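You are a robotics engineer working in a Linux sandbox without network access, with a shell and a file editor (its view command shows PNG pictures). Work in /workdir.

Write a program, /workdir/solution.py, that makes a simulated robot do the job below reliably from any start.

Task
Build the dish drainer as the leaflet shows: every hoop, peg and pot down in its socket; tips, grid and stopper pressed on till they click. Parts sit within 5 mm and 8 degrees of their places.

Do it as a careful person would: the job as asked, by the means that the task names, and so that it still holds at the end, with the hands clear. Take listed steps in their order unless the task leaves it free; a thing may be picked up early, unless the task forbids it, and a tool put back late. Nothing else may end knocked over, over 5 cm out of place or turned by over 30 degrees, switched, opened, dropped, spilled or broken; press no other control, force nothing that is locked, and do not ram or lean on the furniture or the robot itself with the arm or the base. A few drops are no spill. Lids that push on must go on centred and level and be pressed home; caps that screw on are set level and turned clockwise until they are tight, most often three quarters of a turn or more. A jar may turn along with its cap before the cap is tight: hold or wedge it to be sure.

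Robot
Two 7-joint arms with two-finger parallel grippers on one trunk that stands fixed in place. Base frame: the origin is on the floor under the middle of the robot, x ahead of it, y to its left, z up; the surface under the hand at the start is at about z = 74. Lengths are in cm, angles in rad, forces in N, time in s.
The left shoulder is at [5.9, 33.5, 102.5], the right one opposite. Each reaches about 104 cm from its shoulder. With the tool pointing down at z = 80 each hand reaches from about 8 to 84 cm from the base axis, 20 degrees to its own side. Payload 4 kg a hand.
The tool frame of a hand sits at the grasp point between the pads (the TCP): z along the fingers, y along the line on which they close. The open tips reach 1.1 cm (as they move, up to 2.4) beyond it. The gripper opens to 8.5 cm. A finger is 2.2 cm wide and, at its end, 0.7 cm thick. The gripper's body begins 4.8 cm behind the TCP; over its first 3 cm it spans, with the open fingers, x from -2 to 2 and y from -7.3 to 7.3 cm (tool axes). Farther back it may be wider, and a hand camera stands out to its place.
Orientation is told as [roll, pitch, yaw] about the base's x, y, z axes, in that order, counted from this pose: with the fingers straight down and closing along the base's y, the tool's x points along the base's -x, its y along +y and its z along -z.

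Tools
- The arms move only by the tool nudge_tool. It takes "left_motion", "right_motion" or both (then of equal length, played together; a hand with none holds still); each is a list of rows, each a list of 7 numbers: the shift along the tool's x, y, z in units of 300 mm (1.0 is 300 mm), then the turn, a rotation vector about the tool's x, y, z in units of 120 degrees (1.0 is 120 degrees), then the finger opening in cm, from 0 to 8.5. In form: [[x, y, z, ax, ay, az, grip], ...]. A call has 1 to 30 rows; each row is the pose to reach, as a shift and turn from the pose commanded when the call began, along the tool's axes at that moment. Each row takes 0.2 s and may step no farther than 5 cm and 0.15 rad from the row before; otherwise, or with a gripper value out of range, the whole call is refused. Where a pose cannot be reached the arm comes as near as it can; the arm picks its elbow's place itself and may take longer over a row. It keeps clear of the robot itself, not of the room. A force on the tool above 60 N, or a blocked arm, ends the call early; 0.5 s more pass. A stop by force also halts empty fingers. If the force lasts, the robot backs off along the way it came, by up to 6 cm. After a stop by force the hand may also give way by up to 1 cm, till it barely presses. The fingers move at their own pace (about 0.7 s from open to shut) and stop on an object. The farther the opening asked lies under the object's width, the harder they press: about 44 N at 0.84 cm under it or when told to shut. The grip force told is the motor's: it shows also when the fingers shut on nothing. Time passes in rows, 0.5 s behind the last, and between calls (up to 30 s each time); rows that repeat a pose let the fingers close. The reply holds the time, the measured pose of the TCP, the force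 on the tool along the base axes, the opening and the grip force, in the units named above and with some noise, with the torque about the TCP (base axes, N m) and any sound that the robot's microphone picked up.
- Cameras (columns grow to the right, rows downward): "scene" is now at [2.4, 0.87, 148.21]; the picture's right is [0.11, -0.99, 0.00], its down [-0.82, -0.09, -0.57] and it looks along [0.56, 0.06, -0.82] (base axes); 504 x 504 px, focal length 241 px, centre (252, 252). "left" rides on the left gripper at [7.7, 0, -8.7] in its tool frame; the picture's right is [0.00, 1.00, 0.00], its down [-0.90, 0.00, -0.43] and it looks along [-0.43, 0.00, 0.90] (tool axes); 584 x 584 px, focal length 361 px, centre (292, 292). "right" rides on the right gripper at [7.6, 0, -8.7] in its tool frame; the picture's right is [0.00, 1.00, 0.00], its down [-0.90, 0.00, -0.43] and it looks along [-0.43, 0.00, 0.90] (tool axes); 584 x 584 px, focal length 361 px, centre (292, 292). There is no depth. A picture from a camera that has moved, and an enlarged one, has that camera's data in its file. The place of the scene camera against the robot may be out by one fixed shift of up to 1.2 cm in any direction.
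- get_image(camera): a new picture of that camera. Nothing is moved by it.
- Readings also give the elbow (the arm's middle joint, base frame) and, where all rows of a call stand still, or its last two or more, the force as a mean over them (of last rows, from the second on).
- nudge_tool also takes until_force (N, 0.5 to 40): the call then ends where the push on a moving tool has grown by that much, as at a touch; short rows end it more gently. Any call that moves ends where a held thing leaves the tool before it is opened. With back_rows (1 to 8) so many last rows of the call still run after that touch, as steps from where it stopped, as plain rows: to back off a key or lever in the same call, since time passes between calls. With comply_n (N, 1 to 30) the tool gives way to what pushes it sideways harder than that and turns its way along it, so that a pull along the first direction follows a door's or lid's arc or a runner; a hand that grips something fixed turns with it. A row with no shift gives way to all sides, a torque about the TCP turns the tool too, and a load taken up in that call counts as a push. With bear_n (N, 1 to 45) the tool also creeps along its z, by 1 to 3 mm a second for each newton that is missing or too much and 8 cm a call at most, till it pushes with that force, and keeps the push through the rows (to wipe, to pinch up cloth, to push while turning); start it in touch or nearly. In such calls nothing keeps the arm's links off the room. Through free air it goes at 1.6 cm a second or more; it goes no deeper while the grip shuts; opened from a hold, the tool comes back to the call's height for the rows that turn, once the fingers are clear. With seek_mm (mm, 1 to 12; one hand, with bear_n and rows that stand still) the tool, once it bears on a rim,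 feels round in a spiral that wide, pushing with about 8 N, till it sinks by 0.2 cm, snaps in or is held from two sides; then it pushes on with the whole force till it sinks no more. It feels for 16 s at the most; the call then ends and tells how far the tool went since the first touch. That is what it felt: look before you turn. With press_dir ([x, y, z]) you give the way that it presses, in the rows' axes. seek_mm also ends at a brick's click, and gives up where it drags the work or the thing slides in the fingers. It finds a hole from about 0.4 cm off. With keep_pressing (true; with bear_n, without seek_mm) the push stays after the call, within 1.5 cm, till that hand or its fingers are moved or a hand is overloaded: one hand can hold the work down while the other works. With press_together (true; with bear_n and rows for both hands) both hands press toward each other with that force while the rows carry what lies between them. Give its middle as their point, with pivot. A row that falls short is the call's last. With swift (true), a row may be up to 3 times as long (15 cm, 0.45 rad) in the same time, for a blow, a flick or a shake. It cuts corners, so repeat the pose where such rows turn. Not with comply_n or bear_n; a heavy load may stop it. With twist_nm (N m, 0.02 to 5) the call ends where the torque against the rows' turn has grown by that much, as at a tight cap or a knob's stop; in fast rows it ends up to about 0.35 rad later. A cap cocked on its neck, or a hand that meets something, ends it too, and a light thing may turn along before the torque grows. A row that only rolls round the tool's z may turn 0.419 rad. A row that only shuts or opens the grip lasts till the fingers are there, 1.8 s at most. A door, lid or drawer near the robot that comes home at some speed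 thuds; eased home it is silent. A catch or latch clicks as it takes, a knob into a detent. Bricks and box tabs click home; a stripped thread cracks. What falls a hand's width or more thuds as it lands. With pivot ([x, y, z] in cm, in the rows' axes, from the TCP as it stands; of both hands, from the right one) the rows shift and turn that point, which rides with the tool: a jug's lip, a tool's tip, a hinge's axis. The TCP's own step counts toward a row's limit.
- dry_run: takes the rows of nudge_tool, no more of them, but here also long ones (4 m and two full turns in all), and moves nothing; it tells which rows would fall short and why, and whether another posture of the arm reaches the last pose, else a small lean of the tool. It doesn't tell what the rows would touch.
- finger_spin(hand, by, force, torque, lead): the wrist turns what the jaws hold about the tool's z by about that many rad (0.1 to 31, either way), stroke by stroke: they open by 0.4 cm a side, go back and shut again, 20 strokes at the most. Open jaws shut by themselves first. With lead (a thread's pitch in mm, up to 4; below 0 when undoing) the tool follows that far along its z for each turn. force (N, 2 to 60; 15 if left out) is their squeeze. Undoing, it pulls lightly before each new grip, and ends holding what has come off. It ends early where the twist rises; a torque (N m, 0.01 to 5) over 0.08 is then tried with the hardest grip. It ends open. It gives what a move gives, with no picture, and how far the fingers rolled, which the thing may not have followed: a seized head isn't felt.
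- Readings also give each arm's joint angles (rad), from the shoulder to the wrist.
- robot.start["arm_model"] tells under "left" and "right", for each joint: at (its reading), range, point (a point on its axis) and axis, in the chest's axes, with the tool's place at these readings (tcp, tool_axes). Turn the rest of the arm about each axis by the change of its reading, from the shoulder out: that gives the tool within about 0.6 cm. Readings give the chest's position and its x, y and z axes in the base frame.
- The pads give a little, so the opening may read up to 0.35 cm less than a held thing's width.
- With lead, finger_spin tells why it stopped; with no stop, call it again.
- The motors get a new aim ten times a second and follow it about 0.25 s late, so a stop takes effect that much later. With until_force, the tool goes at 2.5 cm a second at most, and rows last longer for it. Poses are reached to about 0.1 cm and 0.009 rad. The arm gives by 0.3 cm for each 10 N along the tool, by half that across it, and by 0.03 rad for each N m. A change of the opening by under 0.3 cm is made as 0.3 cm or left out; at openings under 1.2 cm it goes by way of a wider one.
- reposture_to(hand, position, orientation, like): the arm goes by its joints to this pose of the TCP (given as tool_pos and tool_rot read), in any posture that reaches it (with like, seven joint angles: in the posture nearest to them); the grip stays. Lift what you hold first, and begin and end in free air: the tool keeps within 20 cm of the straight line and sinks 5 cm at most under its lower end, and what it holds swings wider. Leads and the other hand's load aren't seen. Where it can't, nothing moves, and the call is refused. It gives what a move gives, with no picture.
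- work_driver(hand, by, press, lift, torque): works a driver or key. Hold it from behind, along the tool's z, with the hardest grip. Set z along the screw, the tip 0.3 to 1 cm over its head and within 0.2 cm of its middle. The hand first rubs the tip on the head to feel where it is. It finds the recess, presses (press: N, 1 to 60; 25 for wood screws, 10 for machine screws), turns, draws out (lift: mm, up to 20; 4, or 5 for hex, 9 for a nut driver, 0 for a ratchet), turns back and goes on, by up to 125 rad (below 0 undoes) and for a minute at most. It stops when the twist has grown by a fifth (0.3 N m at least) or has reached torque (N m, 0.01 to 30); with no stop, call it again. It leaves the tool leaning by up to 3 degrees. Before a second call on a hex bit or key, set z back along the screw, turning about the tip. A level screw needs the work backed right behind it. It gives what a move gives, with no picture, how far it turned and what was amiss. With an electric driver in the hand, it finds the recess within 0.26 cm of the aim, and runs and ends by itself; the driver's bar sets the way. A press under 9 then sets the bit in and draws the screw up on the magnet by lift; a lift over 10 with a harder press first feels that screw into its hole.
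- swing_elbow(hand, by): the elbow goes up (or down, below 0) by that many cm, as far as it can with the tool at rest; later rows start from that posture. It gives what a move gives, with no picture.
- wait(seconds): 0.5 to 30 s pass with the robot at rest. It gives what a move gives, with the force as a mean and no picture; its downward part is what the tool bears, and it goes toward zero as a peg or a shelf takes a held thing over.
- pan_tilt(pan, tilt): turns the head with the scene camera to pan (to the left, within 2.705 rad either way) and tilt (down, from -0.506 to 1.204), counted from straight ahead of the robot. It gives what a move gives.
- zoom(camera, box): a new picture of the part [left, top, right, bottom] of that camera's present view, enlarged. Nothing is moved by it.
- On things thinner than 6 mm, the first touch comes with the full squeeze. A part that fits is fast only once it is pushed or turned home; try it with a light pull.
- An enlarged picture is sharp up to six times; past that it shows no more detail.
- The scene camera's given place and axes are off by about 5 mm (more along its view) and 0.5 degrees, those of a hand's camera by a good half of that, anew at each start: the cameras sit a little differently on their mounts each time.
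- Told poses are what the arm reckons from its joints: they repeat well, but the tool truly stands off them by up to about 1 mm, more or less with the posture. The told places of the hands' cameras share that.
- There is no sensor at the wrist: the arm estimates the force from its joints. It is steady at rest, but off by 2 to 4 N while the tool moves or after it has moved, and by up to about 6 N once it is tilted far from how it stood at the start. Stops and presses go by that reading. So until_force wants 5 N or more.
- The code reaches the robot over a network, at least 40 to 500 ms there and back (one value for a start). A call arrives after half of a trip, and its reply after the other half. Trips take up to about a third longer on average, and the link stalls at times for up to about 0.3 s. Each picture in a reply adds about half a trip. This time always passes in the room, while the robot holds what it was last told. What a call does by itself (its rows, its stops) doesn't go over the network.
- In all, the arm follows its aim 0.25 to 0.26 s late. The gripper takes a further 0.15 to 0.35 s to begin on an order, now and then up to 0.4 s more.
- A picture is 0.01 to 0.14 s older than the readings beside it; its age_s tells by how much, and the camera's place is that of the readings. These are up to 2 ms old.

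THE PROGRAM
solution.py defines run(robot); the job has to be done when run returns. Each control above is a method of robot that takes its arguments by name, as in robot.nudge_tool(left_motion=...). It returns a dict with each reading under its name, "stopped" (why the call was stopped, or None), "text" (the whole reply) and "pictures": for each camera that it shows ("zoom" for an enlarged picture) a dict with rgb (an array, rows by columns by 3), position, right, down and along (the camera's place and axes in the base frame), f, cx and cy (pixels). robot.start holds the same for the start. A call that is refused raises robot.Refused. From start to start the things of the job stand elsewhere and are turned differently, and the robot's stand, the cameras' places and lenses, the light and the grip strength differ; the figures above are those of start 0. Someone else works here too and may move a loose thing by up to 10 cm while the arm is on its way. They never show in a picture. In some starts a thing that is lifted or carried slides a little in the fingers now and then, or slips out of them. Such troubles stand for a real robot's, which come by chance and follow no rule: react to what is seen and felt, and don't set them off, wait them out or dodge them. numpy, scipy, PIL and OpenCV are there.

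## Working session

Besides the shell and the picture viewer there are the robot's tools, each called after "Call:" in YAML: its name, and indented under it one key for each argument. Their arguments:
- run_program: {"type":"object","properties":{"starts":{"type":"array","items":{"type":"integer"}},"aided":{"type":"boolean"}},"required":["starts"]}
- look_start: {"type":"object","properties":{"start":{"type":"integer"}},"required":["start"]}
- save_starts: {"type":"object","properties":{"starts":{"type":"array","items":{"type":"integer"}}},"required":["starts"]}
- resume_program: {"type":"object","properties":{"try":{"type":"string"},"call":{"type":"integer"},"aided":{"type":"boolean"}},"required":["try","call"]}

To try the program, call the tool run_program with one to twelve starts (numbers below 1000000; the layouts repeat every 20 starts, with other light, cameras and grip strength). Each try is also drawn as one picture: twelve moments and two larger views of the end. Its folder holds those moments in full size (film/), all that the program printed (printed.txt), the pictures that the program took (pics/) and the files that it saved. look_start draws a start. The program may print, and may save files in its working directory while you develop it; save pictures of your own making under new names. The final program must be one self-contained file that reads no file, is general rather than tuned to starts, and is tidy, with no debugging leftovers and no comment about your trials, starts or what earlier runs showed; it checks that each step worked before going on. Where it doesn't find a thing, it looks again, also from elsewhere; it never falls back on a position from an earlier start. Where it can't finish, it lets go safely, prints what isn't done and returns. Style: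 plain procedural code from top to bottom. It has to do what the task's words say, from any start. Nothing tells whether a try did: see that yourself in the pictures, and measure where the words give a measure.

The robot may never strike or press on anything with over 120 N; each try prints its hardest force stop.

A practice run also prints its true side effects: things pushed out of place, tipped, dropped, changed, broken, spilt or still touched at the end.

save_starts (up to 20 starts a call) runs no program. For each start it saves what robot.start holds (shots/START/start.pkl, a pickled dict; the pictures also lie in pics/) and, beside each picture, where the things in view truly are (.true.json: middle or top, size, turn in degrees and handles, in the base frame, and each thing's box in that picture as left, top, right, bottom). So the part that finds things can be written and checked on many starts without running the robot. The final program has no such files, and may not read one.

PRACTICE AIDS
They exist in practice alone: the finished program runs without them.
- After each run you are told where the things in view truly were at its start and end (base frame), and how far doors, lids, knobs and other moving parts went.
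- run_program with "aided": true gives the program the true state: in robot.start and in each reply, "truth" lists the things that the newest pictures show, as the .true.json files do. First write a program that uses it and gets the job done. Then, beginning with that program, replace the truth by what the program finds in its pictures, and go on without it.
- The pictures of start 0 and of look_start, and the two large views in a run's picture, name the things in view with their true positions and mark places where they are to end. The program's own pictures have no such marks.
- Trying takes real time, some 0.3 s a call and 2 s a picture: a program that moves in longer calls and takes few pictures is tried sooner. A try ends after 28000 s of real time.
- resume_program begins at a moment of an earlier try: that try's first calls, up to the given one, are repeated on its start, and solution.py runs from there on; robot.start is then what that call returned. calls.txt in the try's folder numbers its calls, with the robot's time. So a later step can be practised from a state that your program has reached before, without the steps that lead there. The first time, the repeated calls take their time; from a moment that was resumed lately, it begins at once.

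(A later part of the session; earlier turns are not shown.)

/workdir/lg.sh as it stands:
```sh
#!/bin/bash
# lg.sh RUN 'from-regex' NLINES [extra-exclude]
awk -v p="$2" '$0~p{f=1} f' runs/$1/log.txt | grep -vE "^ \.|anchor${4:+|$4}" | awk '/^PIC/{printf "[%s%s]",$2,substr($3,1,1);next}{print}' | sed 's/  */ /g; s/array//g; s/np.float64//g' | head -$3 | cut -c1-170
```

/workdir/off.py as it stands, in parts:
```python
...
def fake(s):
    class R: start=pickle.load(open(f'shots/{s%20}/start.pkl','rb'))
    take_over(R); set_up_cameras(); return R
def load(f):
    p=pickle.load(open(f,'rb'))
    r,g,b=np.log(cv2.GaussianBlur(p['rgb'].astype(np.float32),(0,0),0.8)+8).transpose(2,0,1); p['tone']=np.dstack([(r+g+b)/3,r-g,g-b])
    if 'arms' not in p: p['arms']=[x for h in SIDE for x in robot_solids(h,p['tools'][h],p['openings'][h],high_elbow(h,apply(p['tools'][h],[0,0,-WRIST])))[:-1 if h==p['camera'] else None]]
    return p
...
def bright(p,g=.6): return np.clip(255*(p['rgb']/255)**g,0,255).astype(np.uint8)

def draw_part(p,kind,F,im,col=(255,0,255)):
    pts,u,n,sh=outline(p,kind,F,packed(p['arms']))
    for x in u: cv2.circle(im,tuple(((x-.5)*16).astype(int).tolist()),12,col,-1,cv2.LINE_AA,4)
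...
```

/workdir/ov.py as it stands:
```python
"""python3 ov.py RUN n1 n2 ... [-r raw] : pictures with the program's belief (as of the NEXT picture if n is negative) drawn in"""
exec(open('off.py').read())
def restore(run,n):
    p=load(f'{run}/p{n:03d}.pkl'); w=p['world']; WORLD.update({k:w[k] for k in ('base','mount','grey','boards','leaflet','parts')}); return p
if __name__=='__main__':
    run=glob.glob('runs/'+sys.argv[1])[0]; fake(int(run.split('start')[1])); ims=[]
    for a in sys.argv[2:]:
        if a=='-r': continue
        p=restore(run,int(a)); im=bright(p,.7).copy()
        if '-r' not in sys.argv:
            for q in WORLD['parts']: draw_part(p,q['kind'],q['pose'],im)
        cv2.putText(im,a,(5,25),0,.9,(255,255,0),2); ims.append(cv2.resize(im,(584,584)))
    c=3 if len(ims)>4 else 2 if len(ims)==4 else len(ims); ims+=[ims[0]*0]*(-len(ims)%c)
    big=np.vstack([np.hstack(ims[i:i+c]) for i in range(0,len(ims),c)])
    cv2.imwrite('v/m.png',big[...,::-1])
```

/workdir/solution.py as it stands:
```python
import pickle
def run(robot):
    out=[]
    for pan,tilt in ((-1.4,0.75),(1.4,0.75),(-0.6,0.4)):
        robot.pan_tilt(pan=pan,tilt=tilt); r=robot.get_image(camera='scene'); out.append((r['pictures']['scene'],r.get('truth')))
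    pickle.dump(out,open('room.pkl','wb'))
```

```bash
cd /workdir && for s in 6 9 18 14 2; do echo "--$s"; ./lg.sh 014_start$s "== ..cutlery pot., 0" 400 "held|corr|hunt|fit" | grep -E "examined|way|miss" | head -6 | cut -c1-130; done
```

```text
--6
[97r][98r][99r][100r][101s][102r][103r][104r][105r][106s][107r][108r][109r][110r][111s][112r][113r]examined cutlery pot [ 56.42 -3
[179l][180r]examined brush pot [ 58.5 -14.01 78.07] 0 1.01 T [-0. -0.11 -0.03] tilt 0/0
way ('right', False, 0.5, 'lean', ([10., 10.]), 'to', 0)
--9
[105r][106r]examined cutlery pot [ 61.96 -20.33 76.64] 90 0.78 T [ 0.06 -0.23 -0.06] tilt 90/90
way ('right', True, 1.8, 'lean', ([30., 90.]), 'to', 0)
[108r][109r]examined cutlery pot [ 51.92 -44.07 78.91] 180 0.61 T [-0.08 -0.17 0.01] tilt 180/0
way ('right', True, 5.3, 'lean', ([40., 50.]), 'to', 90)
[111r][112r]examined cutlery pot [ 48.18 -56.31 76.64] 90 0.83 T [-0.02 -0.21 -0.06] tilt 90/90
way ('right', True, 0.2, 'lean', ([40., 50.]), 'to', 0)
--18
[100r][101r]examined cutlery pot [ 60.46 -37.2 79.72] 180 0.76 T [-0.04 -0. 0.02] tilt 180/0
way ('right', True, 5.5, 'lean', ([40., 50.]), 'to', 90)
[103r][104r]examined cutlery pot [ 48.11 -63.08 76.65] 90 0.8 T [-0.19 0.02 -0.05] tilt 90/90
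[105r][106r]examined cutlery pot [ 48.2 -62.96 76.65] 90 0.69 T [-0.1 0.14 -0.05] tilt 90/90
way ('right', True, 0.2, 'lean', ([30., 60.]), 'to', 0)
[107r][108r]examined cutlery pot [ 48.18 -63.05 76.66] 90 0.77 T [-0.12 0.05 -0.04] tilt 90/90
--14
[1146r][1147r]examined cutlery pot [ 61.76 -27.65 77.82] 73 0.43 T [ 0.16 -1.75 -1.48] tilt 73/13
[1148r][1149r]examined cutlery pot [ 61.45 -25.76 79.56] 167 0.71 T [-0.15 0.14 0.26] tilt 167/13
[1150r][1151r]examined cutlery pot [ 61.84 -28. 77.56] 76 0.38 T [ 0.24 -2.1 -1.74] tilt 76/13
[1152r][1153r][1154s][1155r][1156r]examined cutlery pot [ 61.77 -27.68 77.84] 73 0.42 T [ 0.17 -1.78 -1.46] tilt 73/13
[1157r][1158r]examined cutlery pot [ 61.45 -25.77 79.59] 167 0.68 T [-0.15 0.13 0.29] tilt 167/13
[1159r][1160r]examined cutlery pot [ 60.98 -24.7 79.56] 12 0.39 T [-0.62 1.2 0.26] tilt 12/13
--2
[196r][197r]examined cutlery pot [ 55.95 -42.03 79.69] 169 0.47 T [-0.25 -0.03 0.39] tilt 169/12
way ('right', True, 5.5, 'lean', ([31., 50.]), 'to', 90)
[199r][200r]examined cutlery pot [ 53.03 -68. 76.65] 90 0.4 T [-1.37 -2. -0.05] tilt 90/90
[201r][202r]examined cutlery pot [ 54.12 -66.1 76.65] 90 0.6 T [-0.28 -0.1 -0.05] tilt 90/90
[203r][204r]examined cutlery pot [ 54.22 -65.96 76.66] 90 0.78 T [-0.18 0.04 -0.04] tilt 90/90
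way ('right', True, 0.1, 'lean', ([40., 50.]), 'to', 0)
```

```bash
cd /workdir && cat > mv.py <<'E'
"""python3 mv.py [-r] [-s size] RUN:n RUN:n ... : montage over several runs (RUN like 14.6)"""
exec(open('ov.py').read().split("if __name__")[0])
A=sys.argv[1:]; raw='-r' in A; S=int(A[A.index('-s')+1]) if '-s' in A else 380; ims=[]
for a in A:
    if ':' not in a: continue
    r,ns=a.split(':'); r,s=r.split('.'); run=f'runs/{int(r):03d}_start{s}'; fake(int(s))
    for n in ns.split(','):
        p=restore(run,int(n)); im=bright(p,.7).copy()
        if not raw:
            for q in WORLD['parts']: draw_part(p,q['kind'],q['pose'],im)
        im=cv2.resize(im,(S,S),interpolation=cv2.INTER_AREA); cv2.putText(im,f'{s}:{n}',(3,18),0,.6,(255,255,0),2); ims.append(im)
c=min(len(ims),1540//S); ims+=[ims[0]*0]*(-len(ims)%c)
cv2.imwrite('v/m.png',np.vstack([np.hstack(ims[i:i+c]) for i in range(0,len(ims),c)])[...,::-1])
E
python3 mv.py 14.6:97,98 14.9:108,109 14.18:100,101 14.14:1148,1149
```

```text
(no output)
```

View /workdir/v/m.png

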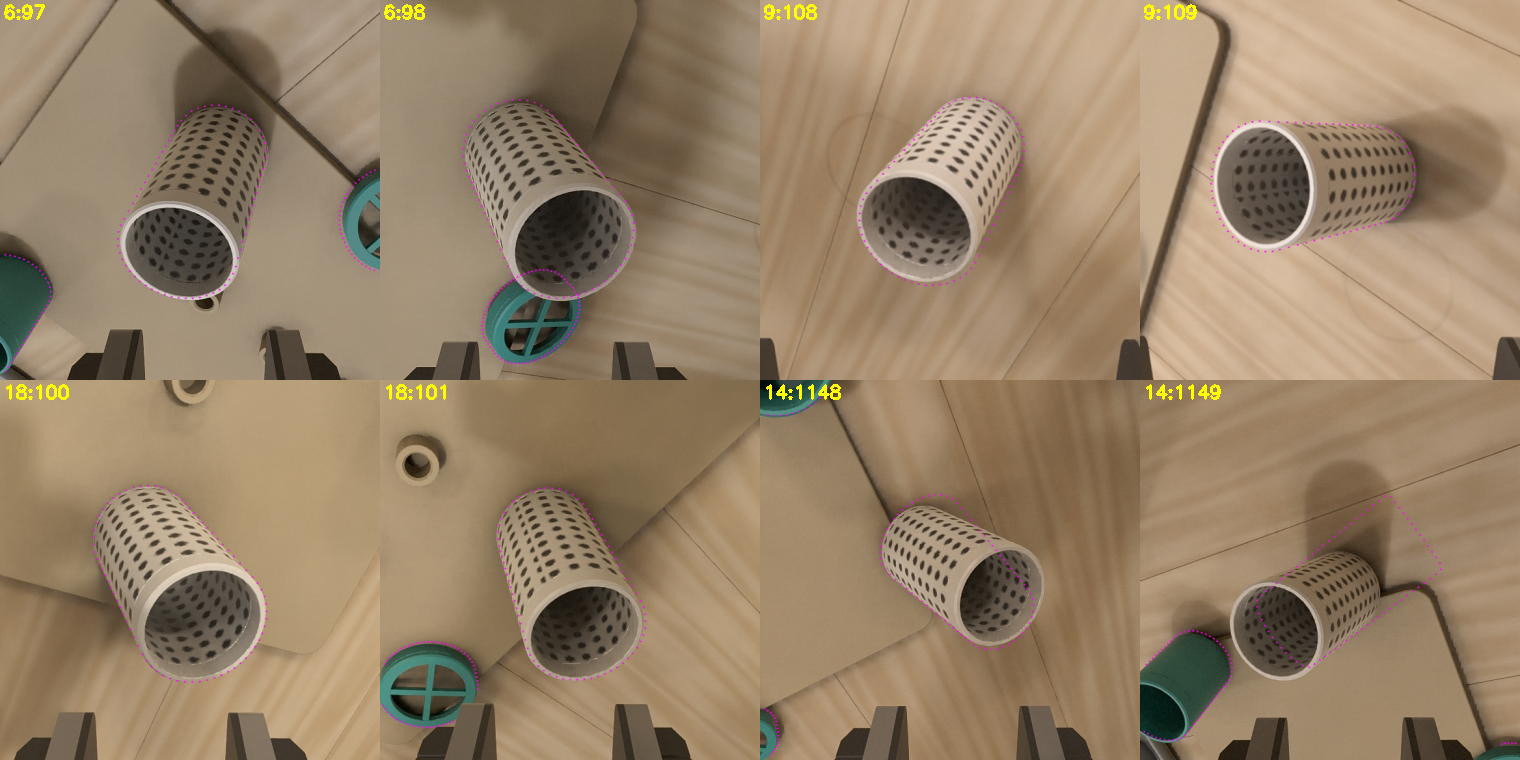

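```bash
cd /workdir && grep -B3 -A1 "^LOST" runs/014_start3/log.txt | cut -c1-330; cat > tr.py <<'E'
"""python3 tr.py 14.3 name : track of truth positions of things with that name over the pictures"""
import pickle,glob,sys,numpy as np
r,s=sys.argv[1].split('.'); seen=[]
for f in sorted(glob.glob(f'runs/{int(r):03d}_start{s}/p*.pkl'),key=lambda f:int(f.split('/p')[-1][:-4])):
    for t in pickle.load(open(f,'rb'))['truth'] or []:
        if sys.argv[2] in t['name'] and not any(t['name']==n and np.allclose(t['centre'],c,atol=.5) for n,c in seen):
            seen.append((t['name'],t['centre'])); print(f.split('/p')[-1][:-4],t['centre'],t['tilt'],end=' | ')
print()
E
python3 tr.py 14.3 "tall hoop"; python3 tr.py 14.14 "glass peg";  python3 tr.py 14.17 "low hoop"; grep -h -B2 "^LOST" runs/014_start{0,5,17}/log.txt | cut -c1-45,130-230
```

```text
 . 105.9 l [41.95 38.89 86.96] e [-0.    0.02 -0.04] [ 1.  2. -8.] F [-0.8, 1.2, 0.1] op 1.2 q [-0.02  0.72  0.12  1.56  0.03  1.38  0.2 ]   
 . 107.3 l [41.92 38.87 90.01] e [-0.03 -0.    0.02] [ 1.  1. -4.] F [-0.4, 0.5, -1.5] op 1.2 q [-0.02  0.67  0.12  1.53  0.03  1.45  0.2 ]   
 . 111.9 l [ 60.54  -0.87 102.52] e [-1.11  2.23 12.56] [ 27. -17. -80.] F [1.5, 0.2, -0.8] op 0.0 q [ 0.44  0.77  0.28  0.91 -0.69  1.48 -1.54]  row 20 (left hand): the held thing left the tool; the commanded  ['heard: thud']
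LOST tall hoop [60.5  -1.46 96.08]
== ('tall hoop', 0) 1 111.9
001 [41.3, 38.8, 80.6] 0 | 001 [56.2, 37.7, 80.6] 0 | 001 [40.7, 31.3, 80.6] 0 | 030 [57.2, -21.2, 78.7] 90 | 097 [61.6, -3.9, 83.1] 2 | 099 [61.6, -3.9, 80.5] 0 | 168 [57.9, -3.4, 83.6] 1 | 170 [58.1, -3.5, 80.5] 0 | 312 [36.9, 4.5, 81.4] 90 | 328 [49.8, -55.8, 74.6] 90 | 
001 [32.0, -19.5, 80.2] 0 | 001 [38.2, -19.5, 80.2] 0 | 001 [44.4, -19.5, 80.2] 0 | 058 [36.3, 25.6, 83.2] 1 | 060 [36.3, 25.6, 80.1] 0 | 063 [36.1, 18.1, 83.3] 0 | 065 [36.2, 18.1, 80.1] 0 | 068 [35.9, 10.6, 83.1] 1 | 070 [36.1, 10.6, 80.1] 0 | 108 [36.3, 17.9, 81.3] 2 | 112 [50.9, -38.6, 74.8] 88 | 115 [49.8, -38.5, 74.7] 90 | 118 [50.2, -50.9, 74.9] 87 | 126 [50.0, -50.0, 74.7] 90 | 129 [48.0, -49.6, 74.7] 90 | 
001 [55.9, 35.7, 78.9] 0 | 001 [41.0, 28.0, 78.9] 0 | 001 [56.0, 28.2, 78.9] 0 | 045 [55.7, 34.4, 76.9] 111 | 051 [44.1, 57.8, 74.6] 90 | 066 [45.2, 58.4, 74.6] 90 | 069 [54.0, 3.7, 82.0] 5 | 073 [53.9, 3.4, 78.9] 4 | 076 [53.7, 0.0, 82.0] 2 | 078 [53.6, 0.1, 78.8] 0 | 081 [53.2, -3.4, 81.9] 1 | 083 [53.3, -3.3, 78.8] 0 | 
 . 836.9 r [ 73.56 -33.68  80.73] e [-0.01  061  1.24 -0.39]   
 . 841.2 r [ 57.22 -39.66  85.74] e [3.77 1.2  0.87  1.03]  row 19 (right hand): the held thing left the tool; the commanded 
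LOST cutlery pot [ 57.   -38.95  83.31]
--
 . 813.6 r [ 54.94 -52.42  80.43] e [-0.01 -0 1.35 -0.41]   ['hardest press of base, trunk or arm so far: 85 N']
 . 815.3 r [ 53.24 -55.64  80.13] e [3.92 7.51  1.22  0.08]  row 5 (right hand): the held thing left the tool; the commanded  ['hardest press of b
LOST tip [ 53.25 -55.14  77.81]
--
 . 1349.3 r [ 55.98 -37.4   77.  ] e [0.18 0.7  0.64 -0.34]   ['hardest press of base, trunk or arm so far: 85 N']
 . 1350.6 r [ 55.8  -37.52  78.88] e [-0.04 -2  0.69 -0.29]  row 4 (right hand): the held thing left the tool; the commanded  ['hardest press of b
LOST grid [ 56.09 -37.42  77.02]
--
 . 154.6 l [55.98 35.84 87.61] e [0.05 0.05 097 -0.13]   
 . 156.1 l [55.87 34.76 97.64] e [ 1.91 31.22 1.22 -0.1 ]  row 4 (left hand): the held thing left the tool; the commanded p 
LOST low hoop [55.9  34.79 91.92]
--
 . 220.0 l [40.32 55.5  76.99] e [0.02 0.01 01  1.62]   
 . 221.2 l [40.35 55.51 79.96] e [ 0.04  0.02.59  1.62]  row 4 (left hand): the held thing left the tool; the commanded p 
LOST low hoop [44.13 57.94 77.62]
```

```bash
cd /workdir && awk '/== ..tip., 1/{f=1} f' runs/014_start14/log.txt | grep -vE "fit|anchor|PIC" | sed 's/  */ /g; s/ q \[[^]]*\]//; s/the force on the tool changed by as much as was asked; the com/TOUCH/' | sed -n '2,3p;11,27p' | cut -c1-170; for s in 17 18; do ./lg.sh 014_start$s "== ..tip., 1" 60 "fit" | grep -E "way|inserted|correction|clicked|held" | head -14 | tail -10 | cut -c1-130; done
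```

```text
 . 437.3 r [33.55 -6.8 92.28] e [-0.04 -0.03 0.26] [-7. 0. -0.] F [0.0, 0.5, 1.7] op 2.75 ['hardest press of base, trunk or arm so far: 70 N']
 . 441.8 r [ 32.69 -12. 91.93] e [-0.03 -0.04 0.15] [-3. 1. -1.] F [0.8, 0.3, 1.4] op 2.75 ['hardest press of base, trunk or arm so far: 70 N']
 . 450.8 r [28.1 -7.49 80.78] e [-0. -0.05 0.09] [-3. -0. 2.] F [0.9, 0.3, -0.3] op 2.09 ['hardest press of base, trunk or arm so far: 70 N']
 . 453.8 r [36.19 17.97 89.72] e [ 0.03 -0.11 0.1 ] [ 1. -3. -2.] F [2.7, 1.5, 0.3] op 2.09 ['hardest press of base, trunk or arm so far: 70 N']
 carrier (np.float64(0.7980649527593785), np.float64(1.3203062046736505)) T [-0.03 0.04 -0. ] tilt 0/0
 held tip 0.69 [-0.01 -0.05 0.06] [ 0. -0. -0.] T [-0.4 0.22 0.01] tilt 0/1
 held tip 0.79 [ 0.1 -0.03 -0.22] [ 0. -0.25 0. ] T [-0.09 0.07 0.26] tilt 14/1
 correction [-0.72 0.34 -0.35] 0.249
 . 455.6 r [35.48 18.4 89.31] e [ 0.03 -0.02 0.04] [ 3. -0. -4.] F [0.0, -0.5, 0.2] op 2.09 ['hardest press of base, trunk or arm so far: 70 N']
 carrier (np.float64(0.8261639134835096), np.float64(1.0024906600249066)) T [-0.05 0.06 0. ] tilt 0/0
 held tip 0.93 [ 0.01 -0.04 -0.06] [-0. 0.01 -0. ] T [-0.11 0.19 0.34] tilt 0/14
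 held tip 0.92 [-0.09 -0.04 0.21] [-0. 0.17 -0. ] T [-0.28 0.25 0.05] tilt 10/14
 correction [-0.01 0. -0.05] 0.006
 . 457.2 r [35.48 18.4 88.45] e [ 0.05 -0.02 -0.01] [ 6. -3. 0.] F [1.3, -0.7, 0.1] op 2.09 ['hardest press of base, trunk or arm so far: 70 N']
 . 458.6 r [35.52 18.4 88.44] e [ 0.09 -0.02 1.63] [ 3. -2. 1.] F [2.1, 0.3, 2.2] op 2.09 {'until_force': 9} row 4 (right hand): the force on the tool changed by as much 
 inserted tip left 1.23
 . 459.7 r [35.5 18.41 89.22] e [-0.02 0.01 -0.02] [ 2. -1. 0.] F [1.6, -0.7, -0.2] op 2.09 ['hardest press of base, trunk or arm so far: 70 N']
 . 460.8 r [35.39 18.4 89.16] e [-0.04 -0.02 -0.05] [-7. 6. 0.] F [2.2, -1.0, -0.4] op 2.09 ['hardest press of base, trunk or arm so far: 70 N']
 carrier (np.float64(0.7586974561413149), np.float64(0.9974710221285563)) T [-0.04 0.05 0. ] tilt 0/0
 held tip 0.92 [-0.27 -0.01 0.42] [0. 0.05 0. ] T [ 0.07 -0.28 -0.07] tilt 2/1
 correction [-0.02 0.04 0.24] 0.025
 inserted tip left 0.65
 held tip 0.98 [-0.03 -0. 0.08] [-0. -0. 0.] T [ 0.05 -0.17 0.06] tilt 1/0
 held tip 0.94 [-0.04 -0. 0.1 ] [-0. -0.01 0. ] T [ 0.05 -0.17 0.04] tilt 1/0
 correction [-0.03 0.01 0.08] 0.003
 inserted tip left 0.61
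 clicked True -0.01
way ('right', False, 1.6, 'lean', ([10., 10.]), 'to', 0)
 held tip 0.93 [-0.06 0.02 0.06] [ 0. -0.01 -0. ] T [ 0.03 0.01 -0.02] tilt 0/0
 inserted tip left 0.77
 held tip 0.88 [-0.02 0.03 0.05] [-0. -0. 0.] T [ 0.17 -0.02 0.09] tilt 1/6
 held tip 0.85 [-0.15 0.02 0.23] [ 0. -0.05 -0. ] T [ 0.34 -0.07 0.04] tilt 4/6
 correction [ 0.33 -0.08 0.1 ] 0.033
 inserted tip left 0.54
 clicked True 0.0
way ('right', False, 3.4, 'lean', ([30., 30.]), 'to', 0)
 held tip 0.92 [-0.04 0.05 0.07] [-0. 0. 0.] T [ 0.29 -0.02 0.07] tilt 0/0
 held tip 0.92 [-0.01 0.05 0.17] [-0. 0.08 0. ] T [ 0.39 -0.03 -0.03] tilt 4/0
 correction [ 0.17 -0.02 0.09] 0.015
```

```bash
cd /workdir; ls; cat build.sh; wc -l src/*.py
```

```text
build.sh
ed.py
exp.py
exp2.py
fk.py
lg.sh
log.txt
mock.py
mont.py
mv.py
obs.pkl
off.py
ov.py
pics
runs
shots
sm.py
solution.py
src
start0
survey_exp.py
t1.py
t10.py
t11.py
t12.py
t13.py
t14.py
t15.py
t2.py
t3.py
t4.py
t5.py
t6.py
t7.py
t8.py
t9.py
tr.py
truth.py
v
xhead.py
xlib.py
#!/bin/bash
# usage: build.sh [extra files...]  (debug build)
cd /workdir
cat src/head.py src/debug.py src/motion.py src/shapes.py src/sight.py src/parts.py src/plan.py src/job.py "$@" > solution.py
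python3 -c "import ast;ast.parse(open('solution.py').read())" && wc -l solution.py
   60 src/debug.py
   66 src/head.py
  436 src/job.py
  124 src/motion.py
  384 src/parts.py
  419 src/plan.py
  190 src/shapes.py
  211 src/sight.py
 1890 total
```

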